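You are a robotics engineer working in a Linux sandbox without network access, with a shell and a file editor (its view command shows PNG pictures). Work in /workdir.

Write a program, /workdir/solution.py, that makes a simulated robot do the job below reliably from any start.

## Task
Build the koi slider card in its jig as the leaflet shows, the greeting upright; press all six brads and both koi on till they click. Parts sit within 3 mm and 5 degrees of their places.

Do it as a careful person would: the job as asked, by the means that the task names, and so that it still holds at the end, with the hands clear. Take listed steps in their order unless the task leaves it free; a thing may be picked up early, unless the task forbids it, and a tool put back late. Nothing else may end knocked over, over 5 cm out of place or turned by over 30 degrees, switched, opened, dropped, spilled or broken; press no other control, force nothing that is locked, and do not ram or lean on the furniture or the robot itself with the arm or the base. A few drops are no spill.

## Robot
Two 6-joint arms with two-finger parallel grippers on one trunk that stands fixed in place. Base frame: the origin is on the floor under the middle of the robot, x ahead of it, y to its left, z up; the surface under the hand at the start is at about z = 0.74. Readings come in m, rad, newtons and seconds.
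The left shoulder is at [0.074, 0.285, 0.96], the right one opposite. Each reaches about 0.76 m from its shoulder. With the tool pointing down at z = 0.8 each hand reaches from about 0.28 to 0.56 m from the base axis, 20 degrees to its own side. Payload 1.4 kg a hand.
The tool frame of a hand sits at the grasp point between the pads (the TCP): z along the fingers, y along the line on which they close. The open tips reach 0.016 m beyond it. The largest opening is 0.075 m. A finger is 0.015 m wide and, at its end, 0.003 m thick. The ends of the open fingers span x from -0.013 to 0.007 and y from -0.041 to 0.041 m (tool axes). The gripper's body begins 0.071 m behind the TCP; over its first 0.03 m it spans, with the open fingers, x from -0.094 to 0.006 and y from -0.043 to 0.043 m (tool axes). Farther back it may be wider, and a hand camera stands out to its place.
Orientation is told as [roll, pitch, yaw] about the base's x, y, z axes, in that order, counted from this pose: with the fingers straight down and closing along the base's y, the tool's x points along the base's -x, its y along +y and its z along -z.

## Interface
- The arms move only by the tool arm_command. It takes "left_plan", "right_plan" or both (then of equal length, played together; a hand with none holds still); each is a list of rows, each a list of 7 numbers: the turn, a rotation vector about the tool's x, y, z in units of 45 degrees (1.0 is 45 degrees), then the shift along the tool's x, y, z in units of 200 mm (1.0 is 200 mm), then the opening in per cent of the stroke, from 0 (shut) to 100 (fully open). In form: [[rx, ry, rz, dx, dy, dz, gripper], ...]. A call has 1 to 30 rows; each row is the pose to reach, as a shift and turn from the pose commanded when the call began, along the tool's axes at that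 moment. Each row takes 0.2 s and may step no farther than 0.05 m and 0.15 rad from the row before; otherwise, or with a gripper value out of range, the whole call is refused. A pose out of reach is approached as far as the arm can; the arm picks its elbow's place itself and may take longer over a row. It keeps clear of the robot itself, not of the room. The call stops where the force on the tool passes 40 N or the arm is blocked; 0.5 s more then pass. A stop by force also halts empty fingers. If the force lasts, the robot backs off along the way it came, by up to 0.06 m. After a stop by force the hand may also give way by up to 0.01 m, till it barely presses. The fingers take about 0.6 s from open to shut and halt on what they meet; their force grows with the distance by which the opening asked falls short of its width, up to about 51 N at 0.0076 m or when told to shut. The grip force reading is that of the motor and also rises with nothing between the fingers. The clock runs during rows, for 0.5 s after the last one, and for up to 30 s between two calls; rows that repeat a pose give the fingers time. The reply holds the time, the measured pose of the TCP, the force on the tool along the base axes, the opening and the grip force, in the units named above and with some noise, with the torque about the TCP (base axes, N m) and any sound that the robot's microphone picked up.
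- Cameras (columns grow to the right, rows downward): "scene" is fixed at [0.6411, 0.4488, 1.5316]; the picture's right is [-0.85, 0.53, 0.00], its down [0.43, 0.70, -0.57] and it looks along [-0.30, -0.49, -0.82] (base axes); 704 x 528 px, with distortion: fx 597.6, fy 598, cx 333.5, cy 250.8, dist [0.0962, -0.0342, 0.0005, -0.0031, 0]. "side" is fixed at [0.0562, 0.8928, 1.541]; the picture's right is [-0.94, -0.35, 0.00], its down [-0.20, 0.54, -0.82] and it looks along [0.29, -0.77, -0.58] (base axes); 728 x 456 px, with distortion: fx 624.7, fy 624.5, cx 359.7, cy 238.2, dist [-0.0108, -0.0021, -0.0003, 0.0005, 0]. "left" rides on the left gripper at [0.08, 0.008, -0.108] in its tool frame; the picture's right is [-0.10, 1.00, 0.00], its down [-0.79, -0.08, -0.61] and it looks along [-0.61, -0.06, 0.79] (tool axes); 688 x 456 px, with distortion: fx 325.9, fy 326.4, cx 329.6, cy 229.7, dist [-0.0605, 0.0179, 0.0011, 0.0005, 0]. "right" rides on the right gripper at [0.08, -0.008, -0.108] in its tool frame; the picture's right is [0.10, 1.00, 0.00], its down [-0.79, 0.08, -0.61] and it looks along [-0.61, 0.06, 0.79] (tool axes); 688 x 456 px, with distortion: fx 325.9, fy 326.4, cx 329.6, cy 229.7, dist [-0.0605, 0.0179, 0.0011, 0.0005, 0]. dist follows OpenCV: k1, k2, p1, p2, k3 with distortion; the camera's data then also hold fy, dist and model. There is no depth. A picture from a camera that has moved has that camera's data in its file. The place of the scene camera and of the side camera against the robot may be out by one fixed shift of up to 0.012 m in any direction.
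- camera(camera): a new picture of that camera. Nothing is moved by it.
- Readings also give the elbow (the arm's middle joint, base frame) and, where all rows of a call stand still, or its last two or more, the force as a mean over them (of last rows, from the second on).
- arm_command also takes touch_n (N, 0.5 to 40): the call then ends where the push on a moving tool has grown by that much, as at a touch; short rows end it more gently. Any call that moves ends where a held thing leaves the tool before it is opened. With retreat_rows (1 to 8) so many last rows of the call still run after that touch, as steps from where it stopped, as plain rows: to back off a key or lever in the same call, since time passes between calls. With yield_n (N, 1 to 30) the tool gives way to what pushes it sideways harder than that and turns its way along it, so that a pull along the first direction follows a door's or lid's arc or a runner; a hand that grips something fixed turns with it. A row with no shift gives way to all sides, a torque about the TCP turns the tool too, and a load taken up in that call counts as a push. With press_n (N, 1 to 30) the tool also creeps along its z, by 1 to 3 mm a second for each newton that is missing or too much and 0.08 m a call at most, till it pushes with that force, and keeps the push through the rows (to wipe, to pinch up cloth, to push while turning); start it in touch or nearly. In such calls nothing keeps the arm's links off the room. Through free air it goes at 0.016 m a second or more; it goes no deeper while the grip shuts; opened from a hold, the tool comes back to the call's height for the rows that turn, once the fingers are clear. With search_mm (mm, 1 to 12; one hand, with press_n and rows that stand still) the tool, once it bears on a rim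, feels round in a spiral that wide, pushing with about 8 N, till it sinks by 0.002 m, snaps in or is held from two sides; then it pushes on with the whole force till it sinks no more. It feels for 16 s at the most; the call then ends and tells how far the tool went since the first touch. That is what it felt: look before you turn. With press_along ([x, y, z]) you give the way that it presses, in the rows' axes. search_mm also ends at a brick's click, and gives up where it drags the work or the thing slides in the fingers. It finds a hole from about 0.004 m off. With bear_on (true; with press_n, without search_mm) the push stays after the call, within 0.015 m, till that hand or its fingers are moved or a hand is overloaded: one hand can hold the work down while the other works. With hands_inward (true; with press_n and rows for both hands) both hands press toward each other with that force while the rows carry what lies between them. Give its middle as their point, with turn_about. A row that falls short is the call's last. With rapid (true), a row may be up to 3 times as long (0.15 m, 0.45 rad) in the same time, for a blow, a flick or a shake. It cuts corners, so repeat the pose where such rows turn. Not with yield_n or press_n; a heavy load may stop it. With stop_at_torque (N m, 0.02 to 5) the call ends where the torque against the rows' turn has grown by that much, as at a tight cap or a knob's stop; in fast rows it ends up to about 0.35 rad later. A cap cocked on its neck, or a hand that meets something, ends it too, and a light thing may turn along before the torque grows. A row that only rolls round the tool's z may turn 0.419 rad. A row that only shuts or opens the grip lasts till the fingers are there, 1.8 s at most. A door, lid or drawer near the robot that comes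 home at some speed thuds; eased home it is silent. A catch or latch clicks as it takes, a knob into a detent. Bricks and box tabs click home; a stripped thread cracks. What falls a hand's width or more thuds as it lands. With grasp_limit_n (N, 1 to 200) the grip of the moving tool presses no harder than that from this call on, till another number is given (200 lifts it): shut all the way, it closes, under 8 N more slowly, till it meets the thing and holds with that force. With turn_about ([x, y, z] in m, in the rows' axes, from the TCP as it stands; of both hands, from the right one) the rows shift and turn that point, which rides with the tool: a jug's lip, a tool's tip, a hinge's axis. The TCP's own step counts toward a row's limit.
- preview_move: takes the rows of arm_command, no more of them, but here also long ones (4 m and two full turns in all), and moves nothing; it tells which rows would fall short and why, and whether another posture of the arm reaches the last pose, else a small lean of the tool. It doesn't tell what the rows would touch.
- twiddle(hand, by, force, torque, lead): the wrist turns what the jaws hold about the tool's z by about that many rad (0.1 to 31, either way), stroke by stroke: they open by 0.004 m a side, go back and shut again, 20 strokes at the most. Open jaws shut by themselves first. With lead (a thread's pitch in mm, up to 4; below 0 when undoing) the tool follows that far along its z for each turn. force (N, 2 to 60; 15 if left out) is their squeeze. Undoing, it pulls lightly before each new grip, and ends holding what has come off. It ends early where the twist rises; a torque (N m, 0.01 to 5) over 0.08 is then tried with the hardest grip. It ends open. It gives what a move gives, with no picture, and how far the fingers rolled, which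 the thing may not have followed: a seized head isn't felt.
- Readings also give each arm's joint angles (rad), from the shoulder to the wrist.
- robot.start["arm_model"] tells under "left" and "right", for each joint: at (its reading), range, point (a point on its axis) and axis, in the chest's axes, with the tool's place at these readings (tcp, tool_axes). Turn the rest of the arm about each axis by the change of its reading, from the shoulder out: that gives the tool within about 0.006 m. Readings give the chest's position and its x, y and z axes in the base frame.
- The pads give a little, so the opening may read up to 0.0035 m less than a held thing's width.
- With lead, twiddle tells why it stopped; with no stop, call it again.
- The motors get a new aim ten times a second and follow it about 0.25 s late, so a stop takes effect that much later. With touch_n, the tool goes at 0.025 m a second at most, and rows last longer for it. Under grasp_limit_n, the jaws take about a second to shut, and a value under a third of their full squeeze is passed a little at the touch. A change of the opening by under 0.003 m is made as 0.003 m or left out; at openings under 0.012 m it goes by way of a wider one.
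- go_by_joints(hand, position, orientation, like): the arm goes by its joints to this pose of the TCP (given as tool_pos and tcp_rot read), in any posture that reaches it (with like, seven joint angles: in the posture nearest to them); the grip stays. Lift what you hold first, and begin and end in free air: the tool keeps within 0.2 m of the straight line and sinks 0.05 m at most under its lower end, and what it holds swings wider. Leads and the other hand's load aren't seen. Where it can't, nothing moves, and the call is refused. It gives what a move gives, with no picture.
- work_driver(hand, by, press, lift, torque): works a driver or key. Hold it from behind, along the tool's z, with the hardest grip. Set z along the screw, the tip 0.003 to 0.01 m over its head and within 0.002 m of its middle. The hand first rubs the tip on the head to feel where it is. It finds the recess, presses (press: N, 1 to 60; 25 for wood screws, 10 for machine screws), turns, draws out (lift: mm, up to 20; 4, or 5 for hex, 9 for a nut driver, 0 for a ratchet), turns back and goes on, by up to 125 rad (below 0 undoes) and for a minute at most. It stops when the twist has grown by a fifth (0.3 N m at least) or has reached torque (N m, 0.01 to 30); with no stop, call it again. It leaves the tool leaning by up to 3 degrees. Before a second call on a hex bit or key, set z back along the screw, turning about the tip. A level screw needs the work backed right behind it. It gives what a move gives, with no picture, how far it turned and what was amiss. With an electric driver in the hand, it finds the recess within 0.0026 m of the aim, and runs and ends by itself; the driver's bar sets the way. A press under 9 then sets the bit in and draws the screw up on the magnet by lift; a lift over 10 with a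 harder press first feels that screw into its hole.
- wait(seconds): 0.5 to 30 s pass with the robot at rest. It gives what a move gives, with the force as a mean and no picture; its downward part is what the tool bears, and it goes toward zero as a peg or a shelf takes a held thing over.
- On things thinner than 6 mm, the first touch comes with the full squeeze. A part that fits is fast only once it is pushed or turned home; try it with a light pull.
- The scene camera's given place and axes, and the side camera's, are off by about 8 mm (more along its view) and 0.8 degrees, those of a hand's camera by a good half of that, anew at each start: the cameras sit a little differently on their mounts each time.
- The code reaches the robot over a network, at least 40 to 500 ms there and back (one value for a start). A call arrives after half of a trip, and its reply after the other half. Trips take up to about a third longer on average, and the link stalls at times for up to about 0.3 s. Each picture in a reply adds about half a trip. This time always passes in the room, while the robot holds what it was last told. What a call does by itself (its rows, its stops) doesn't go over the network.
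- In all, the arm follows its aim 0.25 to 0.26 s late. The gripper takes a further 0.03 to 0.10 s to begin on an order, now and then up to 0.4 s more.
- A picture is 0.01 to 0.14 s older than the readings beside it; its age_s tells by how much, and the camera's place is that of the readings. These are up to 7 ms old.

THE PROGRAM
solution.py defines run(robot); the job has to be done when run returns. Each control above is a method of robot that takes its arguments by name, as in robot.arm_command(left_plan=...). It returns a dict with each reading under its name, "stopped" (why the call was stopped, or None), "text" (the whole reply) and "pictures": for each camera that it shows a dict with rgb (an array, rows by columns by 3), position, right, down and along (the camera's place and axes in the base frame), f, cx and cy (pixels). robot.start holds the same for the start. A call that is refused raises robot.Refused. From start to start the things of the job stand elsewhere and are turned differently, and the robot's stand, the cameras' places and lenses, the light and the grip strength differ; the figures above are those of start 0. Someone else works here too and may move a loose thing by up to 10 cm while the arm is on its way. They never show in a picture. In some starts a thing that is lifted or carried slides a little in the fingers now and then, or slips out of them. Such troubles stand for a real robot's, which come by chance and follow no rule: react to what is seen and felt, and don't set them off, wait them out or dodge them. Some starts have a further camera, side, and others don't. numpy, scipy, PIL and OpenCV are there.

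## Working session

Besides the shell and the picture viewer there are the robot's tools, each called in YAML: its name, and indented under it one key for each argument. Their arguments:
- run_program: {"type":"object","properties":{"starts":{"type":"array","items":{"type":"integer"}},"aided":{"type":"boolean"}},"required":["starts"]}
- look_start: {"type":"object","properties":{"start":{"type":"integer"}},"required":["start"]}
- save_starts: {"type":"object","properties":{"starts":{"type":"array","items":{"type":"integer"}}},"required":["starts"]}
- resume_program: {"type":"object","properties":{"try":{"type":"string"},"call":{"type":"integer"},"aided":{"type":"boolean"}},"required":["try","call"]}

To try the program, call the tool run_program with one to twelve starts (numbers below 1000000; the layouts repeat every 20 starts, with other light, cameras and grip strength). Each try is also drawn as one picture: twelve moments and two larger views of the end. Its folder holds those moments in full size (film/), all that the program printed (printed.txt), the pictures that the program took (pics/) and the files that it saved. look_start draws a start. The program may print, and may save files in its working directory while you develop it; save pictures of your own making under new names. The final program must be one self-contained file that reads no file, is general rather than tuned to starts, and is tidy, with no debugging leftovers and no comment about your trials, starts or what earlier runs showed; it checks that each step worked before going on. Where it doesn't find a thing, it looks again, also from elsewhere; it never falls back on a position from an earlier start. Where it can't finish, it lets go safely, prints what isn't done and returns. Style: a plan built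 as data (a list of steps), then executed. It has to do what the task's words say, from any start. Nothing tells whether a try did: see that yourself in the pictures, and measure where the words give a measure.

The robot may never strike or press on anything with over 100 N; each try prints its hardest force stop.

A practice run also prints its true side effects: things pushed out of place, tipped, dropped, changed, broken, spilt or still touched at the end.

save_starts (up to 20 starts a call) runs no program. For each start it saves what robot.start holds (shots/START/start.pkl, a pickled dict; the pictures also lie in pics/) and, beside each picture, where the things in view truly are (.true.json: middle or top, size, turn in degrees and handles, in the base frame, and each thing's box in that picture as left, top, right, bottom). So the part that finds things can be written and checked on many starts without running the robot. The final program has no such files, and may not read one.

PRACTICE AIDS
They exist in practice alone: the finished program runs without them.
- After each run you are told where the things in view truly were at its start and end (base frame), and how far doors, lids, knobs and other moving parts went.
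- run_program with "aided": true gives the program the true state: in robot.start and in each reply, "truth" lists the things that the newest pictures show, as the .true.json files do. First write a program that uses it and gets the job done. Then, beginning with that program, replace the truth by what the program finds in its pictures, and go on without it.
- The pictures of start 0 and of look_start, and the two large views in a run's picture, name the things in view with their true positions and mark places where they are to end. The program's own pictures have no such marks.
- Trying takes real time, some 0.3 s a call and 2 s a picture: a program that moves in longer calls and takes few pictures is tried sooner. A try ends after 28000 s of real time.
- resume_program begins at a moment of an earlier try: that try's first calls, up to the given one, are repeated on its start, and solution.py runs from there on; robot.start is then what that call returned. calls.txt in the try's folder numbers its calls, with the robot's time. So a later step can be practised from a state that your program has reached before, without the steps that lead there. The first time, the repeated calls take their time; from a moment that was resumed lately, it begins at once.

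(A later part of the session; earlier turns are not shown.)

```bash
cd /workdir; cat src/c_view.py
```

```text
# ---------------------------------------------------------------- pictures

def colour_gap(a, b):
    """How far apart two colours are, squared; brightness counts for less than hue."""
    d = np.log(a + 12) - np.log(b + 12)
    mean = d.mean(-1)
    return ((d - mean[..., None]) ** 2).sum(-1) / 0.16 ** 2 + (mean / 0.5) ** 2


def stencil(solids, names, yaw, grain, half):
    """A turned shape from above: each cell holds the number of its colour among the names."""
    cells = np.zeros((2 * half + 1,) * 2, np.uint8)
    for corners, colour in sorted(solids, key=lambda solid: solid[0][:, 2].max()):
        if colour in names:
            flat = (put(frame(vector=(0, 0, yaw)), corners)[:, :2] / grain + half) * 16
            cv2.fillConvexPoly(cells, cv2.convexHull(flat.astype(np.int32)), names.index(colour) + 1, shift=4)
    return cells


@dataclass
class Fit:
    pose: np.ndarray
    information: np.ndarray
    seen: int
    support: float


class View:
    """A picture, freed of distortion, with its camera's pose in the board's frame."""
    MARGIN, NEAR = 20, 15

    def __init__(self, picture):
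        self.focal = np.array([picture['f'], picture.get('fy', picture['f'])])
        self.centre = np.array([picture['cx'], picture['cy']]) + self.MARGIN
        lens = np.diag([*self.focal, 1.0])
        ideal = lens.copy()
        lens[:2, 2], ideal[:2, 2] = self.centre - self.MARGIN, self.centre
        rows, columns = picture['rgb'].shape[:2]
        u, v = cv2.initUndistortRectifyMap(
            lens, np.array(picture.get('dist', [0] * 5), float), None, ideal,
            (columns + 2 * self.MARGIN, rows + 2 * self.MARGIN), cv2.CV_32FC1)
        smooth = cv2.GaussianBlur(picture['rgb'].astype(np.float32), (0, 0), 0.7)
        self.image = cv2.remap(smooth, u, v, cv2.INTER_CUBIC, borderMode=cv2.BORDER_REPLICATE).clip(0)
        self.hidden = (u < 1) | (v < 1) | (u > columns - 2) | (v > rows - 2)
        self.pose = frame(np.array(picture['position']) * 1000, Rotation.from_matrix(
            np.array([picture['right'], picture['down'], picture['along']]).T).as_rotvec())

    def pixels(self, local):
        return local[..., :2] / np.maximum(local[..., 2:], 1) * self.focal + self.centre

    def project(self, points):
        return self.pixels(put(inv(self.pose), points))

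    def sample(self, layer, pixels, mode=cv2.INTER_NEAREST):
        pixels = pixels.astype(np.float32)
        return cv2.remap(layer, pixels[..., 0], pixels[..., 1], mode, borderMode=cv2.BORDER_REPLICATE)

    def outline(self, local):
        """The corners on the outline of a convex solid, all in the camera's frame."""
        front = local[:, 2] > self.NEAR
        if not front.any():
            return local[:0]
        if not front.all():
            a, b = local[front][:, None], local[~front][None]
            cut = a + (b - a) * (a[..., 2:] - self.NEAR) / (a[..., 2:] - b[..., 2:])
            local = np.vstack([local[front], cut.reshape(-1, 3)])
        return local[cv2.convexHull(self.pixels(local).astype(np.float32), returnPoints=False)[:, 0]]

    def draw(self, things):
        """The number of the solid that each pixel should show, and these solids, lowest first."""
        solids = [(put(thing.pose, corners), colour, thing)
                  for thing in things for corners, colour in thing.solids]
        solids.sort(key=lambda solid: solid[0][:, 2].max())
        numbers, drawn, to_camera = np.zeros(self.hidden.shape, np.uint8), [], inv(self.pose)
        for corners, colour, thing in solids:
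            outline = self.outline(put(to_camera, corners))
            if len(outline) > 2:
                drawn.append((outline, colour, thing))
                cv2.fillConvexPoly(numbers, (self.pixels(outline) * 16).astype(np.int32), len(drawn), shift=4)
        colours = np.array([COLOURS['any']] + [COLOURS[solid[1]] for solid in drawn], np.float32)
        return numbers, drawn, colours

    def hide(self, thing):
        self.hidden |= cv2.dilate(self.draw([thing])[0], np.ones((5, 5))) > 0

    def balance(self, things):
        """Scales the colours so that the board has its known colour."""
        numbers, _, colours = self.draw(things)
        wood = (colours == COLOURS['wood']).all(1)[numbers] & ~self.hidden
        if wood.sum() > 3000:
            self.image *= np.float32(COLOURS['wood']) / np.median(self.image[wood], 0)

    def edges(self, things, wanted):
        """Points on the visible outlines of the wanted things, their normals and the colours within and without."""
        numbers, drawn, colours = self.draw(things)
        points, normals, own = [np.zeros((0, 3))], [np.zeros((0, 2))], []
        for number, (a, _, thing) in enumerate(drawn, 1):
            if thing in wanted:
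                b = np.roll(a, -1, 0)
                length = norm(b - a, axis=1)
                counts = length / np.clip(length / 8, 1 if len(wanted) == 1 else 2, 5)
                ends = np.cumsum(counts)
                at = np.arange(0.5, ends[-1])
                k = np.searchsorted(ends, at)
                points.append(b[k] - (b - a)[k] * ((ends[k] - at) / counts[k])[:, None])
                along = (self.pixels(b) - self.pixels(a))[k]
                normals.append(along[:, ::-1] * (1, -1) / norm(along, axis=1)[:, None])
                own += [number] * len(k)
        points, normals, own = np.vstack(points), np.vstack(normals), np.array(own, int)
        if not len(own):
            return points, normals, points, points
        probes = self.pixels(points)[:, None] + normals[:, None] * np.array([-3, -1.5, 2, 3.5])[:, None]
        there = self.sample(numbers, probes)
        inner, outer = colours[own], colours[there[:, 2]]
        plain = there[:, 2] == there[:, 3]
        keep = ((there[:, 0] == own) & (there[:, 1] == own) & (there[:, 2:].max(1) < own)
                & (plain | (len(wanted) == 1)) & (colour_gap(inner, outer) > 1.5) & (norm(points, axis=1) < 520)
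                & ~self.sample(self.hidden.view(np.uint8), probes).any(1))
        outer[~plain] = COLOURS['any']
        return put(self.pose, points[keep]), normals[keep], inner[keep], outer[keep]

    def seek(self, pixels, normals, inner, outer, reach):
        """How far along its normal each edge lies in the picture; nan where there is none."""
        along = np.arange(-reach - 3, reach + 3.01, 0.5)
        profile = self.sample(self.image, pixels[:, None] + normals[:, None] * along[:, None],
                              cv2.INTER_CUBIC).clip(0)
        unit = inner / norm(inner, axis=1)[:, None]
        hue = outer - unit * (outer * unit).sum(1)[:, None]
        by_hue = (norm(hue, axis=1) > 25) & (np.minimum(inner.sum(1), outer.sum(1)) > 200)
        way = np.where(by_hue[:, None], hue, outer - inner)
        change, along = (profile[:, 2:] - profile[:, :-2])[:, 4:-4], along[5:-5]
        known = [(side != COLOURS['any']).any(1)[:, None] for side in (inner, outer)]
        slope = np.where(known[0] & known[1], np.einsum('ijk,ik->ij', change, way / norm(way, axis=1)[:, None]),
                         norm(change, axis=2))
        unlike = (colour_gap(profile[:, :-10], inner[:, None]) * known[0]
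                  + colour_gap(profile[:, 10:], outer[:, None]) * known[1])
        score = slope * np.exp(-0.15 * unlike - 0.5 * (along / reach) ** 2)
        peak = (slope[:, 1:-1] >= slope[:, :-2]) & (slope[:, 1:-1] > slope[:, 2:])
        k, i = (score[:, 1:-1] * peak).argmax(1) + 1, np.arange(len(pixels))
        before, at, after = slope[i, k - 1], slope[i, k], slope[i, k + 1]
        offset = along[k] + 0.25 * (before - after) / np.minimum(before - 2 * at + after, -1e-6)
        return np.where(peak[i, k - 1] & (score[i, k] > 2), offset, np.nan)

    def fit(self, things, wanted, mover, doubt, reaches, prior=None):
        """Moves the mover (a thing or this view) till the wanted things' edges match the picture."""
        prior = mover.pose if prior is None else prior
        weight, sign = inv(doubt), -1 if mover is self else 1
        fit = Fit(mover.pose, np.zeros((6, 6)), 0, 0.0)
        for reach in reaches:
            points, normals, inner, outer = self.edges(things, wanted)
            if len(points) < 6:
                return Fit(mover.pose, np.zeros((6, 6)), len(points), 0.0)
            pixels = self.project(points)
            offset = self.seek(pixels, normals, inner, outer, reach)
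            found = ~np.isnan(offset)
            normals, goal = normals[found], (pixels + normals * offset[:, None])[found]
            own = put(inv(mover.pose), points[found])
            for scale in np.geomspace(reach / 2, max(reach / 6, 0.5), 5):
                where = points[found] if mover is self else put(mover.pose, own)
                local = put(inv(self.pose), where)
                error = ((self.pixels(local) - goal) * normals).sum(1)
                flat = normals * self.focal / local[:, 2:]
                slope = np.c_[flat, -(flat * local[:, :2]).sum(1) / local[:, 2]] @ self.pose[:3, :3].T
                slope = sign * np.c_[slope, np.cross(where - mover.pose[:3, 3], slope)]
                weighted = slope.T / (1 + (error / scale) ** 2) / (2 * scale) ** 2
                information = weighted @ slope
                step = np.linalg.solve(information + weight, weight @ gap(mover.pose, prior) - weighted @ error)
                mover.pose = moved(mover.pose, step)
            fit = Fit(mover.pose, information, len(points), (np.abs(error) < 1.2).sum() / len(points))
        return fit

    def plan_view(self, area, height, grain):
        """A grid on a level plane: its x and y, its pixels, their colours and which are in sight."""
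        xs, ys = (np.arange(low, high, grain) for low, high in area)
        pixels = self.project(np.stack(np.broadcast_arrays(xs, ys[:, None], height), -1))
        return (xs, ys, pixels, self.sample(self.image, pixels, cv2.INTER_LINEAR),
                self.sample(self.hidden.view(np.uint8), pixels) == 0)

    def find_card(self, area, yaws):
        """How well and where the bare card matches best, whatever the light."""
        def hues(colours):
            logs = np.log(np.float32(colours) + 12)
            return logs - 0.7 * logs.mean(-1, keepdims=True)
        xs, ys, _, seen, visible = self.plan_view(area, CARD_TOP, 3)
        seen[~visible] = np.median(seen[visible], 0) if visible.any() else 0
        names, half, hits = ['white', 'mint', 'teal', 'blue', 'amber'], 42, []
        palette = hues([COLOURS[name] for name in ['wood'] + names])
        for yaw in yaws:
            score = cv2.matchTemplate(hues(seen), palette[stencil(card(), names, yaw, 3, half)], cv2.TM_CCOEFF_NORMED)
            _, best, _, (i, j) = cv2.minMaxLoc(score * visible[half:-half, half:-half])
            hits.append((best, frame((xs[i + half], ys[j + half], 0), (0, 0, yaw))))
        return max(hits, key=lambda hit: hit[0])

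    def spot(self, solids, known, height, area, yaws, grain):
        """Poses at which a level shape explains the picture better than the known things, best first."""
        corners = np.vstack([corners for corners, _ in solids])
        xs, ys, pixels, seen, visible = self.plan_view(area, height + corners[:, 2].mean(), grain)
        numbers, _, colours = self.draw(known)
        expected = colours[self.sample(numbers, pixels)]
        unexplained = np.minimum(colour_gap(seen, expected), 8)
        names = list(dict.fromkeys(colour for _, colour in solids if colour not in ('any', 'shade', 'peach')))
        evidence = []
        for colour in np.float32([COLOURS[name] for name in names]):
            gain = unexplained - np.minimum(colour_gap(seen, colour), 8)
            evidence.append(np.clip(gain / np.clip(colour_gap(expected, colour), 1.5, 5), -1, 1) * visible)
        half, scores = int((norm(corners[:, :2], axis=1).max() + 8) / grain), []
        for yaw in yaws:
            shape = stencil(solids, names, yaw, grain, half)
            inner, outer = (cv2.dilate(shape, np.ones((2 * int(mm / grain) + 1,) * 2)) > 0 for mm in (3, 7))
            around = np.float32(outer & ~inner)
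            score = -cv2.filter2D(evidence[0].clip(0), -1, around / around.sum())
            for number, layer in enumerate(evidence, 1):
                score += cv2.filter2D(layer, -1, np.float32(shape == number) / np.count_nonzero(shape))
            scores.append(score)
        best, which = np.max(scores, 0), np.argmax(scores, 0)
        peaks = np.argwhere((best == cv2.dilate(best, np.ones((int(14 / grain),) * 2))) & (best > 0.25))
        return [frame((xs[i], ys[j], height), (0, 0, yaws[which[j, i]]))
                for j, i in sorted(peaks, key=lambda peak: -best[tuple(peak)])[:10]]
```

```bash
cd /workdir; cat src/d_arm.py
```

```text
# ---------------------------------------------------------------- arms

DOWN = np.diag([-1.0, 1.0, -1.0, 1.0])
STROKE = 75


class Trouble(Exception):
    """A step did not go as planned."""


def tool_pose(place, yaw=0.0, lean=0.0, roll=0.0):
    """Fingers down; lean turns about their closing line (camera down if above 0), roll across it."""
    return frame(place, (0, 0, yaw)) @ frame(vector=(roll, 0, 0)) @ frame(vector=(0, -lean, 0)) @ DOWN


class Arm:
    """One arm: learns from its camera where its tool truly is, and moves the tool there."""
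    # How far the arm may differ from its model: joint zeros, sag under load, stand, tool mount.
    FAULTS = np.r_[[0.03] * 6, [0.01] * 6, 25, 25, 8, 0.03, 0.03, 0.05, [2] * 3, [0.01] * 3]
    SCATTER = spread([0.4] * 3, [0.0018] * 3)
    LINK_WEIGHTS = np.array([0, 12, 10, 4.5, 4, 7]) / 1000

    def __init__(self, robot, side):
        self.robot, self.side, self.reply = robot, side, robot.start
        model = robot.start['arm_model'][side]
        chest = frame(np.array(robot.start['chest position']) * 1000,
                      Rotation.from_matrix(np.array(robot.start['chest axes']).T).as_rotvec())
        self.joints = [i for i, (low, high) in enumerate(model['range']) if high > low]
        self.zero, self.limits, axes, points = (
            np.array(model[key])[self.joints] for key in ('at', 'range', 'axis', 'point'))
        self.limits = self.limits + (0.03, -0.03)
        self.limits[2, 0] = 0.38
        self.axes = axes / norm(axes, axis=1)[:, None] @ chest[:3, :3].T
        self.points = put(chest, points * 1000)
        self.tool_at_zero = chest @ frame(np.array(model['tcp']) * 1000,
                                          Rotation.from_matrix(np.array(model['tool_axes']).T).as_rotvec())
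        self.stand, self.local = frame((0, 0, -TABLE_HEIGHT - BOARD_THICK)), np.eye(4)
        self.faults, self.fault_doubt, self.records = np.zeros(24), np.eye(24), []
        self.nominal_eye = inv(self.reading) @ View(robot.start['pictures'][side]).pose
        self.eye, self.eyes = self.nominal_eye, []
        self.command, self.trim, self.opening = self.reading, np.zeros(6), self.width

    # Readings

    @property
    def reading(self):
        return frame(np.array(self.reply[self.side + '_tool_pos']) * 1000,
                     Rotation.from_euler('xyz', self.reply[self.side + '_tcp_rot']).as_rotvec()) @ DOWN

    @property
    def width(self):
        return self.reply[self.side + '_width'] * 1000

    @property
    def angles(self):
        rough = np.array(self.reply[self.side + '_joint angles'])[self.joints]
        return self.solve(self.reading[None], rough, self.nominal)[0][0]

    @property
    def tool(self):
        return self.true(self.angles[None])[0][0]

    def hand(self):
        return Thing('hand', fingers(self.width) + BODY, self.tool)

    # Kinematics, each for a batch of postures

    def nominal(self, angles):
        """The tool's pose and the joints' axes and points, as the robot reckons them."""
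        pose, axes, points = np.eye(4), [], []
        for axis, point, angle in zip(self.axes, self.points, (angles - self.zero).T):
            link = np.tile(np.eye(4), (len(angles), 1, 1))
            link[:, :3, :3] = turn(angle[:, None] * axis)
            link[:, :3, 3] = point - link[:, :3, :3] @ point
            pose = pose @ link
            axes.append(pose[:, :3, :3] @ axis)
            points.append(pose[:, :3, :3] @ point + pose[:, :3, 3])
        return pose @ self.tool_at_zero, np.stack(axes, 1), np.stack(points, 1)

    def modelled(self, angles, faults):
        """The same in the board's frame, for an arm with these faults."""
        zeros, sag, stand, mount = (faults * self.FAULTS).reshape(4, 6)
        tool, axes, points = self.nominal(angles)
        middles = (points + np.concatenate([points[:, 1:], tool[:, None, :3, 3]], 1)) / 2
        levers = np.cross(middles[:, None] - points[:, :, None], (0, 0, -1))
        loads = np.einsum('njkc,njc,jk->nj', levers, axes, np.triu(np.ones((6, 6))) * self.LINK_WEIGHTS)
        tool, axes, points = self.nominal(angles + zeros + sag * loads)
        stand = frame(stand[:3], stand[3:]) @ self.stand
        return stand @ tool @ frame(mount[:3], mount[3:]), axes @ stand[:3, :3].T, put(stand, points)

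    def true(self, angles):
        tool, axes, points = self.modelled(angles, self.faults)
        return self.local @ tool, axes, points

    def solve(self, goals, start, model, margin=0.0):
        """The joint angles for these tool poses, and which of the poses they reach."""
        angles, scale = np.broadcast_to(start, (len(goals), 6)), np.array([1, 1, 1, 200, 200, 200])
        low, high = (self.limits + (margin, -margin)).T
        for _ in range(25):
            tool, axes, points = model(angles)
            error = gap(tool, goals) * scale
            slope = np.concatenate([np.cross(axes, tool[:, None, :3, 3] - points), axes], 2) * scale
            for _ in range(2):
                step = np.linalg.solve(slope @ slope.transpose(0, 2, 1) + 10 * np.eye(6), slope @ error[..., None])[..., 0]
                slope[(angles <= low) & (step < 0) | (angles >= high) & (step > 0)] = 0
            before, angles = angles, np.clip(
                angles + step / np.maximum(1, np.abs(step).max(1, keepdims=True) / 0.3), low, high)
            if np.abs(angles - before).max() < 1e-5:
                break
        return angles, norm(error, axis=1) < 0.1

    def postures(self, goals, margin=0.06):
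        """Elbow-up joint angles for true tool poses, and which of the poses are in reach."""
        goals = np.asarray(goals)
        local = inv(self.stand) @ goals
        away = local[:, :3, 3] - self.points[0]
        bearing = np.arctan2(away[:, 1], away[:, 0])
        roll = (bearing - np.arctan2(local[:, 0, 1] * -1, local[:, 1, 1]) + np.pi) % (2 * np.pi) - np.pi
        start = np.tile([0, 0.7, 1.3, 0.9, np.pi / 2, 0], (len(goals), 1))
        start[:, [0, 5]] = np.c_[bearing, np.clip(roll, -2, 2)] * np.sign(self.axes[0, 2])
        return self.solve(goals, start, self.true, margin)

    # Learning from pictures

    def camera_slopes(self, angles):
        cameras = self.modelled(angles, self.faults)[0] @ self.eye
        slopes = [gap(cameras, self.modelled(angles, self.faults + nudge)[0] @ self.eye) / 1e-3
                  for nudge in np.eye(24) * 1e-3]
        return cameras, np.stack(slopes, 2)

    def camera_doubt(self):
        slope = self.camera_slopes(self.angles[None])[1][0]
        return slope @ self.fault_doubt @ slope.T + self.SCATTER

    def learn(self, fit):
        """Refits the arm's faults to all camera poses found so far, the given one included."""
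        weight = fit.information @ inv(np.eye(6) + self.SCATTER @ fit.information)
        self.records.append((self.angles, fit.pose, weight))
        angles, found, weights = map(np.array, zip(*self.records))
        for _ in range(3 if len(self.records) < 8 else 1):
            cameras, slopes = self.camera_slopes(angles)
            errors = gap(cameras, found)
            misfit = np.einsum('ni,nij,nj->n', errors, weights, errors)
            trust = np.where(np.arange(len(errors)) < len(errors) - 1, 1 / (1 + misfit / 30), 1)
            weighted = slopes.transpose(0, 2, 1) @ weights * trust[:, None, None]
            self.fault_doubt = inv((weighted @ slopes).sum(0) + np.eye(24))
            self.faults = self.faults + self.fault_doubt @ (np.einsum('nij,nj->i', weighted, errors) - self.faults)
        self.local = fit.pose @ inv(self.modelled(angles[-1:], self.faults)[0][0] @ self.eye)

    def picture(self):
        view = View(self.robot.camera(camera=self.side)['pictures'][self.side])
        view.pose = self.tool @ self.eye
        return view

    def sight_fingers(self, view):
        """Refines the camera's place on the hand from the outline of the open fingers."""
        hand, nominal = self.hand(), self.tool @ self.nominal_eye
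        tips = Thing('tips', hand.solids[:10], hand.pose)
        hand.solids = hand.solids[10:]
        fit = view.fit([tips, hand], [tips], view, spread([4.5] * 3, [0.005] * 3), (25, 15, 8, 4, 3), nominal)
        if fit.seen > 80 and fit.support > 0.6:
            self.eyes.append(gap(self.nominal_eye, inv(hand.pose) @ fit.pose))
            self.eye = moved(self.nominal_eye, np.median(self.eyes, 0))
        view.pose = hand.pose @ self.eye

    # Moving

    def play(self, poses, **options):
        """Sends nominal tool poses as rows; a call that is cut short is trouble."""
        for first in range(0, len(poses), 30):
            steps = gap(np.eye(4), inv(self.command) @ np.array(poses[first:first + 30]))
            rows = [[*(step[3:] / (np.pi / 4)), *(step[:3] / 200), 100 * min(self.opening / STROKE, 1)]
                    for step in steps]
            self.reply = self.robot.arm_command(**{self.side + '_plan': np.array(rows).tolist()}, **options)
            self.command = poses[first:first + 30][-1]
            if self.reply['stopped'] or 'out of reach' in self.reply['text']:
                self.command, self.trim = self.reading, np.zeros(6)
                raise Trouble(f"the {self.side} arm was stopped ({self.reply['stopped'] or 'out of reach'})")

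    def aim(self, goals, start):
        angles, reached = self.solve(np.array(goals), start, self.true)
        if not reached.all():
            raise Trouble(f'out of the {self.side} arm\'s reach')
        return [moved(pose, self.trim) for pose in self.nominal(angles)[0]]

    def move(self, goal, pace=15, **options):
        """Takes the tool straight to a true pose, by pace mm a row."""
        end = self.aim([goal], self.angles)[0]
        step = gap(self.command, end)
        count = int(max(norm(step[:3]) / pace, norm(step[3:]) / 0.12)) + 1
        self.play([moved(self.command, step * (i + 1) / count) for i in range(count)] + [end], **options)

    def travel(self, goal):
        """Takes the tool to a true pose by way of the joints; its height and tilt change evenly."""
        self.local = np.eye(4)
        (last,), reached = self.postures([goal], 0)
        if not reached.all():
            raise Trouble(f'out of the {self.side} arm\'s reach')
        share = np.linspace(0, 1, 41)
        angles = self.angles + share[:, None] * (last - self.angles)
        poses = self.true(angles)[0]
        poses[:, 2, 3] = np.interp(share, (0, 1), poses[[0, -1], 2, 3])
        up = poses[0, 2, :3] + share[:, None] * (poses[-1, 2, :3] - poses[0, 2, :3])
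        up = np.einsum('nij,nj->ni', poses[:, :3, :3], up / norm(up, axis=1)[:, None])
        poses[:, :3, :3] = turn(np.cross(up, (0, 0, 1))) @ poses[:, :3, :3]
        angles = self.solve(poses, angles, self.true)[0]
        poses = self.nominal(angles)[0]
        steps = gap(poses[:-1], poses[1:])
        rows = np.r_[0, np.cumsum(np.max([norm(steps[:, :3], axis=1) / 40, norm(steps[:, 3:], axis=1) / 0.135,
                                          np.abs(np.diff(angles[:, :3], axis=0)).max(1) / 0.12 + 1e-6], 0))]
        speeds = np.minimum(np.arange(rows[-1] + 2, 0, -1) / 3, 1)
        share, known = np.interp(np.cumsum(speeds) / speeds.sum() * rows[-1], rows, share), share
        offset = gap(poses[0], self.command)
        poses = self.nominal(np.array([np.interp(share, known, joint) for joint in angles.T]).T)[0]
        poses = [moved(pose, (1 - part) * offset + part * self.trim) for pose, part in zip(poses, share)]
        self.play(poses + poses[-1:] * 2)

    def miss(self, goal):
        return gap(self.tool, goal)

    def correct(self, miss):
        self.trim = self.trim + (miss.reshape(2, 3) @ self.stand[:3, :3]).ravel()

    def lower(self, goal, step, within):
        """Creeps down to a true pose in free air, steering out the joints' lag as it goes."""
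        height = -self.miss(goal)[2]
        for _ in range(int(max(height, 0) / step) + 8):
            height = max(height - step, 0)
            self.move(raised(goal, height), pace=step / 2)
            miss = self.miss(raised(goal, height))
            if not height and norm(miss[:2]) + 60 * abs(miss[5]) < within and abs(miss[2]) < 0.7:
                return True
            self.correct(miss * (0.7, 0.7, 0.7, 0.5, 0.5, 0.7))
        return False

    def sink(self, goal, depth):
        """Lowers the tool to a true pose, or till it trails its aim by depth mm. Gives what is left."""
        height = -self.miss(goal)[2]
        while True:
            height -= 2
            self.move(raised(goal, height), pace=1.1)
            left = -self.miss(goal)[2]
            if left < 1 or left - height > depth:
                return left

    def grip(self, opening, **options):
        self.opening = opening
        self.play([self.command], **options)
```

```bash
cd /workdir; cat src/e_scene.py src/f_plan.py src/g_job.py
```

```text
# ---------------------------------------------------------------- finding things

@dataclass(frozen=True)
class Kind:
    count: int
    width: float                 # across which it is gripped
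    turns: float                 # the turn after which it looks the same; 0 if round
    heights: tuple               # at which it may lie
    tips: tuple                  # how far over its underside the fingertips may end, best first
    offsets: tuple = (0,)        # where along its length it may be gripped
    drop: float = 0.0            # how far over its seat it may be let go


LOW, RACKED = (0, -BOARD_THICK), (RAIL_TOP, 0, -BOARD_THICK)
ALONG, BESIDE_NOTCH = (0, -15, 15, -29, 29, -45, 45, -60, 60), (-29, 29, -45, 45, -60, 60)
KINDS = {
    'strip': Kind(3, 16, np.pi, RACKED, (-1, 0.8), ALONG, 9),
    'mint band': Kind(1, 42, 2 * np.pi, RACKED, (-1, 0.6), BESIDE_NOTCH, 6.5),
    'teal band': Kind(1, 42, np.pi, RACKED, (-1, 0.6), BESIDE_NOTCH, 6.5),
    'blue band': Kind(1, 42, 2 * np.pi, RACKED, (-1, 0.6), BESIDE_NOTCH, 6.5),
    'banner': Kind(1, 20, np.pi, RACKED, (-1, 0.6), ALONG, 3.5),
    'lily pad': Kind(2, 33.6, 0, RACKED, (-1, 0.6), drop=3.5),
    'koi': Kind(2, 23.6, 2 * np.pi, (8,) + LOW, (4, 5), (-4,)),
    'slider': Kind(2, 10, 0, LOW, (5.5,)),
    'brad': Kind(6, 14, 0, LOW, (1.5,)),
}
WORK_AREA = ((BOARD_X[0] - 120, BOARD_X[1] + 60), (BOARD_Y[0] - 120, BOARD_Y[1] + 120))
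LEVEL = spread(20, 20, 0.3, 0.002, 0.002, 0.3)
# Tool poses from which the left hand looks the board over: x, y, z, yaw, lean. The right mirrors them.
SURVEY = [(-60, 60, 190, 0, 0), (-130, 230, 170, 0, 0.2), (-40, 320, 130, 0, -0.25),
          (-40, 260, 150, 1.57, 0), (-40, 110, 130, 1.57, 0.3), (0, 20, 70, 1.57, -0.3),
          (-40, 90, 130, -1.57, -0.3), (0, -20, 70, -1.57, 0.3), (-150, 60, 70, -0.8, 0), (20, 60, 70, 0, -0.4)]


class Scene:
    """What lies where on the board, as the hands' cameras have shown it."""

    def __init__(self, robot):
        self.robot = robot
        self.arms = [Arm(robot, 'left'), Arm(robot, 'right')]
        self.jig = Thing('jig', jig(), np.eye(4))
        self.loose, self.built = [], []
        self.held, self.in_hand, self.working, self.located = None, None, None, False

    @property
    def things(self):
        return [self.jig] + self.built + self.loose

    def park(self, arm):
        """Draws the arm in, over its end of the board or in front of its shoulder."""
        sign = 1 if arm.side == 'left' else -1
        aside = sign * put(inv(arm.stand), (0, 380 * sign, 0))[1] if self.located else 0
        self.rise(arm, 110)
        arm.travel(arm.stand @ tool_pose((230, np.clip(aside, 300, 440) * sign, TABLE_HEIGHT + 250)))

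    def rise(self, arm, height):
        """Lifts the tool straight up to this height, or as near to it as the arm reaches."""
        tool = arm.tool
        goals = np.array([raised(tool, lift) for lift in np.arange(height - tool[2, 3], 2, -10)])
        if len(goals):
            reached = arm.solve(goals, arm.angles, arm.true)[1]
            if reached.any():
                arm.move(goals[reached][0])

    def use(self, arm):
        if self.working not in (arm, None):
            self.park(self.working)
        self.working = arm

    def find_board(self):
        """Finds the card roughly; if the first pictures miss it, again with the arms drawn in."""
        pictures = self.robot.start['pictures']
        for _ in range(3):
            hits = []
            for picture in pictures.values():
                view = View(picture)
                view.pose = self.arms[0].stand @ view.pose
                hits.append(view.find_card(((50, 950), (-650, 650)), np.radians(np.arange(-40, 41, 4))))
            score, pose = max(hits, key=lambda hit: hit[0])
            self.located = score > 0.6
            for arm in self.arms:
                if self.located:
                    arm.stand = inv(pose) @ arm.stand
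                self.park(arm)
            if self.located:
                return
            pictures = {name: self.robot.camera(camera=name)['pictures'][name] for name in pictures}
        raise Trouble('the base card is not in sight')

    def look(self, arm):
        """Takes a picture with the hand's camera and finds that camera's pose from it."""
        view = arm.picture()
        if arm.width > STROKE - 1 and len(arm.eyes) < 9:
            arm.sight_fingers(view)
        view.hide(arm.hand())
        expected, doubt = view.pose, arm.camera_doubt()
        if not arm.records:
            score, pose = view.find_card(((-220, 220), (-220, 220)), np.radians(np.arange(-12, 13, 2)))
            if score < 0.45:
                return None
            view.pose = inv(pose) @ view.pose
        self.follow_hand(arm)
        view.balance(self.things)
        unsure = 8 * np.sqrt(np.trace(doubt[:3, :3]))
        fit = view.fit(self.things, [self.jig] + self.built, view, doubt,
                       [reach for reach in (25, 15, 9, 5) if reach < unsure] + [4, 3], expected)
        if fit.seen > 30 and fit.support > 0.5:
            arm.learn(fit)
        elif unsure > 20:
            return None
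        else:
            view.pose = expected
        self.follow_hand(arm)
        return view

    def follow_hand(self, arm):
        if self.held:
            self.held.pose = arm.tool @ self.in_hand

    def others(self, part):
        return [thing for thing in self.things if thing is not part]

    def fit_part(self, view, part, doubt, reaches):
        if not KINDS[part.kind].turns:
            doubt = doubt * np.outer(*[(1, 1, 1, 1, 1, 0.001)] * 2)
        return view.fit(self.others(part) + [part], [part], part, doubt, reaches)

    def measure(self, view, part, relief):
        """Fits a level part to the picture at each height where something bears it; keeps the best."""
        start, best = part.pose, Fit(part.pose, np.zeros((6, 6)), 0, 0.0)
        footprint = np.linspace(0, 0.8, 25)[:, None, None] * put(inv(start), part.corners())
        ray = put(start, (0, 0, 3)) - view.pose[:3, 3]
        heights = {*KINDS[part.kind].heights, round(float(relief.at(put(start, footprint)).max()))}
        for height in sorted(heights, key=lambda height: abs(height - start[2, 3])):
            part.pose = moved(start, ray * (height - start[2, 3]) / ray[2])
            fit = self.fit_part(view, part, LEVEL, (12, 6, 3, 3))
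            under = relief.at(put(part.pose, footprint))
            borne = np.abs(under - height).min() < 2.5 and under.max() < height + 2.5
            if not borne:
                fit.support *= 0.7
            if fit.support * fit.seen / (fit.seen + 5) >= best.support * best.seen / (best.seen + 5) * 1.05:
                best = fit
            if borne and fit.support > 0.9:
                break
        part.pose = best.pose
        return best

    @staticmethod
    def sure(fit):
        return (fit.seen >= 25 and fit.support > 0.65
                and np.linalg.eigvalsh(inv(inv(fit.information + inv(LEVEL))[:2, :2]))[0] > 2)

    def missing(self):
        kinds = [thing.kind for thing in self.things]
        return [name for name, kind in KINDS.items() if kinds.count(name) < kind.count]

    def update(self, view):
        """Measures the loose parts anew, forgets those that are gone and adds those not known yet."""
        for part in [part for part in self.loose if part is not self.held]:
            seen = len(view.edges(self.things, [part])[0])
            if seen >= max(25, 0.5 * part.seen):
                before = part.pose
                fit = self.measure(view, part, Relief(self.others(part)))
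                if self.sure(fit):
                    part.seen = fit.seen
                else:
                    part.pose = before
                    if fit.support < 0.4 and seen >= 35:
                        self.loose.remove(part)
        for name in self.missing():
            kind = KINDS[name]
            long = np.ptp(np.vstack([corners for corners, _ in SHAPES[name]])[:, 1]) > 100
            yaws = np.arange(0, kind.turns + 0.01, np.radians(5 if long else 15))
            for pose in view.spot(SHAPES[name], self.things, kind.heights[0], WORK_AREA, yaws, 2.5 if long else 1.5):
                part = Thing(name, SHAPES[name], pose)
                fit = self.measure(view, part, Relief(self.things))
                if self.sure(fit) and name in self.missing() and not any(
                        other.kind == name and norm(view.project(other.pose[:3, 3]) - view.project(part.pose[:3, 3])) < 14
                        for other in self.things):
                    part.seen = fit.seen
                    self.loose.append(part)

    def viewpoint(self, arm, x, y, z, yaw, lean):
        """The survey's pose, drawn in towards the shoulder as far as the arm needs."""
        sign = 1 if arm.side == 'left' else -1
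        pose = tool_pose((x, y * sign, z), yaw * sign, lean)
        inward = (put(arm.stand, arm.points[0] + (230, 0, 0)) - pose[:3, 3]) * (1, 1, 0)
        goals = [moved(pose, inward * share) for share in np.linspace(0, 1, 11)]
        reached = arm.postures(goals)[1]
        return goals[reached.argmax()] if reached.any() else None

    def survey(self):
        for arm in self.arms:
            self.use(arm)
            arm.grip(STROKE)
            for station in SURVEY:
                goal = self.viewpoint(arm, *station)
                if goal is not None:
                    arm.travel(goal)
                    view = self.look(arm)
                    if view and len(arm.records) > 1:
                        self.update(view)


# ---------------------------------------------------------------- choosing a grip

CARRY_HEIGHT = 45
GAP_TO_PICK, GAP_TO_LEAVE = 8, 5
TILTS = sorted((0.4 * abs(lean) + 1.5 * max(lean, 0) ** 2 + 2.6 * abs(roll), lean, roll)
               for lean in np.radians(np.arange(-30, 41, 10)) for roll in np.radians(np.arange(-18, 19, 6)))


@dataclass
class Move:
    arm: Arm
    part: Thing
    spin: float                  # by which a round part's pose is turned before the hold applies
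    hold: np.ndarray             # the tool's pose in the part's frame
    seat: np.ndarray


def holds(name, lean, roll):
    """The ways to hold a kind of part at this tilt of the tool, each with its cost."""
    kind = KINDS[name]
    sides = np.radians(np.arange(0, 360, 15)) if name == 'lily pad' else (np.pi / 2, -np.pi / 2)
    found = []
    for side, offset, (rank, tip) in itertools.product(sides, kind.offsets, enumerate(kind.tips)):
        pose = tool_pose((0, 0, 0), side, lean, roll)
        ends = put(pose, [[(x, s * kind.width / 2, 16) for x in (-3.7, 5.4)] for s in (-1, 1)])
        corner = ends[:, ends[0, :, 2].argmin()]
        middle = (ends.mean((0, 1)) + corner.mean(0) * abs(lean)) / (1 + abs(lean))
        found.append((moved(pose, (-middle[0], offset - middle[1], tip - corner[:, 2].max())), abs(offset) / 100 + rank))
    return map(np.array, zip(*found))


def aloft(tools, points, height=CARRY_HEIGHT):
    """The tool poses lifted till these points, in the tool's frame, are all that high."""
    tools = np.array(tools)
    tools[..., 2, 3] = height - (tools[..., 2, :3] @ points.T).min(-1)
    return tools


def posture_costs(arm, tools, usable):
    """What it costs the arm to take each of these tool poses and the pose above it."""
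    costs = np.full(len(tools), np.inf)
    if usable.any():
        angles, reached = arm.postures(np.vstack([tools[usable], aloft(tools[usable], hand_points(STROKE))]))
        slack = np.minimum(angles - arm.limits[:, 0], arm.limits[:, 1] - angles).min(1)
        stretch = np.clip((0.9 - angles[:, 2]) / 0.4, 0, None) ** 2
        cost = np.where(reached, np.clip(0.25 - slack, 0, 1) + stretch + 0.05 * np.abs(angles[:, 5]), np.inf)
        costs[usable] = cost.reshape(2, -1).max(0)
    return costs


def choose_move(scene, parts, seats, shunned=()):
    """The most upright grip with which one arm takes one of the parts to one of the seats."""
    name = parts[0].kind
    kind = KINDS[name]
    spins = np.radians(np.arange(0, 180, 15)) if name in ('slider', 'brad') else [0.0]
    if len(spins) > 1:
        spins = np.r_[spins, spins - np.pi]
    spun = np.array([frame(vector=(0, 0, spin)) for spin in spins])
    seats = (np.array(seats)[:, None] @ spun).reshape(-1, 4, 4)
    picking = np.vstack([hand_points(kind.width + more) for more in (0, GAP_TO_PICK)])
    leaving = np.vstack([hand_points(kind.width + more) for more in (0, GAP_TO_LEAVE)])
    around = [[Relief(scene.others(part), margin) for margin in (1, 4)] for part in parts]
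    at_seat = Relief([thing for thing in scene.things if thing not in parts], 1)
    best, least = None, np.inf
    for tilt_cost, lean, roll in TILTS:
        if tilt_cost > least:
            break
        ways, way_costs = holds(name, lean, roll)
        tools = (seats[:, None] @ ways).reshape(-1, 4, 4)
        drop = np.clip(0.5 - at_seat.room(tools, leaving), 0, None)
        tools[:, 2, 3] += drop
        for arm in scene.arms:
            placing = (posture_costs(arm, tools, drop <= kind.drop) + drop / 10).reshape(len(seats), -1)
            for part, (close, wide) in zip(parts, around):
                if np.isinf(placing).all() or (arm, part, lean, roll) in shunned:
                    continue
                grips = ((part.pose @ spun)[:, None] @ ways).reshape(-1, 4, 4)
                usable = (close.room(grips, picking) > 0.4) & np.tile(np.isfinite(placing.min(0)), len(spins))
                cost = 0.6 * (posture_costs(arm, grips, usable) + (wide.room(grips, picking) < 0.4)).reshape(len(spins), -1)
                cost += placing.min(0) + way_costs + tilt_cost + 0.1 * (arm is not scene.working)
                i, j = np.unravel_index(cost.argmin(), cost.shape)
                seat = seats[placing[:, j].argmin()]
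                cost = cost[i, j] + norm(gap(part.pose, seat)[:2]) / 2000
                if cost < least:
                    best, least = Move(arm, part, spins[i], ways[j], seat), cost
    return best


# ---------------------------------------------------------------- the job

@dataclass(frozen=True)
class Step:
    kind: str
    where: str
    seat: tuple
    click: bool = False


def pin(row, end, height):
    return ROWS[row], PIN_Y[end], height


PLAN = (
    [Step('strip', f'on the {row} pins', (x, 0, CARD_TOP)) for row, x in ROWS.items()]
    + [Step('slider', f'in the {lane} lane', (x, 0, CARD_TOP)) for lane, x in LANES.items()]
    + [Step(f'{colour} band', f'on the {row} strip', (ROWS[row], 0, 7))
       for colour, row in (('mint', 'far'), ('teal', 'middle'), ('blue', 'near'))]
    + [Step('lily pad', f'on the far {end} pin', pin('far', end, 10)) for end in PIN_Y]
    + [Step('banner', 'on the near pins', (ROWS['near'], 0, 10))]
    + [Step('brad', f'on the {row} {end} pin', pin(row, end, 10 if row == 'middle' else 13), click=True)
       for row in ROWS for end in PIN_Y]
    + [Step('koi', f'on the {lane} slider', (x, 0, 10), click=True) for lane, x in LANES.items()]
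)
GRIP_FORCE = 30


class Job(Scene):

    def clear_height(self, tool):
        points = hand_points(STROKE)
        if self.held:
            points = np.vstack([hand_points(KINDS[self.held.kind].width), put(self.in_hand @ inv(self.held.pose), self.held.corners())])
        return aloft(tool, points)

    def lift(self, arm):
        self.rise(arm, self.clear_height(arm.tool)[2, 3])

    def watch(self, arm):
        view = self.look(arm)
        if view is None:
            raise Trouble('the board is not in sight')
        return view

    def pick(self, move):
        arm, part, kind = move.arm, move.part, KINDS[move.part.kind]
        part.pose = part.pose @ frame(vector=(0, 0, move.spin))
        planned = part.pose
        self.use(arm)
        self.lift(arm)
        arm.opening = STROKE
        arm.travel(self.clear_height(planned @ move.hold))
        part.seen = 0
        self.update(self.watch(arm))
        if part not in self.loose or not part.seen or norm(gap(planned, part.pose) * (1, 1, 1, 0, 0, 60)) > 4:
            raise Trouble(f'the {part.kind} is not where it was')
        arm.opening = kind.width + GAP_TO_PICK + 12
        arm.lower(raised(part.pose @ move.hold, 14), 8, 3)
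        before = part.pose
        fit = self.fit_part(self.watch(arm), part, LEVEL, (6, 3, 3))
        if fit.support < 0.5 or norm(gap(before, part.pose)[:2]) > 3:
            raise Trouble(f'the {part.kind} is not where it was')
        arm.opening = kind.width + GAP_TO_PICK
        arm.lower(part.pose @ move.hold, 4, 1.2)
        arm.grip(0, grasp_limit_n=GRIP_FORCE)
        if abs(arm.width - kind.width + 1) > 4:
            pass
        fit = self.fit_part(self.watch(arm), part, spread(2, 2, 0.3, 0.002, 0.002, 0.03), (6, 3, 3))
        self.held, self.in_hand = part, inv(arm.tool) @ part.pose
        arm.move(raised(arm.tool, 12), pace=4)
        self.lift(arm)

    def check_held(self, arm):
        view, part = self.watch(arm), self.held
        axes = np.kron(np.eye(2), arm.tool[:3, :3])
        fit = self.fit_part(view, part, axes @ spread(1, 0.5, 0.5, 0.01, 0.01, 0.01) @ axes.T, (6, 3, 3))
        self.in_hand = inv(arm.tool) @ part.pose
        return fit

    def place(self, move, step):
        arm, part, kind = move.arm, move.part, KINDS[move.part.kind]

        def goal(height=0.0):
            return raised(move.seat, height) @ inv(self.in_hand)
        entry = {'slider': 7, 'koi': 16}.get(part.kind, PIN_TOP) - move.seat[2, 3]
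        arm.travel(self.clear_height(goal()))
        self.check_held(arm)
        arm.lower(goal(entry + 7), 4, 2)
        self.check_held(arm)
        arm.lower(goal(entry + 2), 2, 0.5)
        leaving = hand_points(kind.width + GAP_TO_LEAVE)
        drop = max(0.5, 0.5 - Relief(self.others(part), 1).room(goal()[None], leaving)[0])
        left = arm.sink(goal(0 if step.click else drop), 5)
        if step.click:
            self.check_held(arm)
            rest = arm.command
            for depth in range(3, 40, 3):
                arm.play([raised(rest, -depth)])
                if 'click' in arm.reply['text']:
                    break
            arm.play([raised(rest, 4)])
        self.check_held(arm)
        arm.grip(kind.width + GAP_TO_LEAVE)
        self.held = None
        self.loose.remove(part)
        self.built.append(part)
        part.pose = move.seat
        self.lift(arm)
        arm.grip(STROKE)
        self.built.remove(part)
        self.loose.append(part)
        view = self.watch(arm)
        fit = self.fit_part(view, part, spread(1, 1, 2, 0.02, 0.02, 0.02), (6, 3, 3))
        self.loose.remove(part)
        self.built.append(part)

    def do(self, step):
        for _ in range(3):
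            parts = [part for part in self.loose if part.kind == step.kind]
            if not parts:
                self.survey()
                continue
            move = choose_move(self, parts, [frame(step.seat)])
            if move is None:
                return False
            try:
                self.pick(move)
                self.place(move, step)
                return True
            except Trouble as trouble:
                print(trouble)
        return False


def run(robot):
    job = Job(robot)
    job.find_board()
    job.survey()
    for step in PLAN:
        if not job.do(step):
            print('not done:', step)
            break
```

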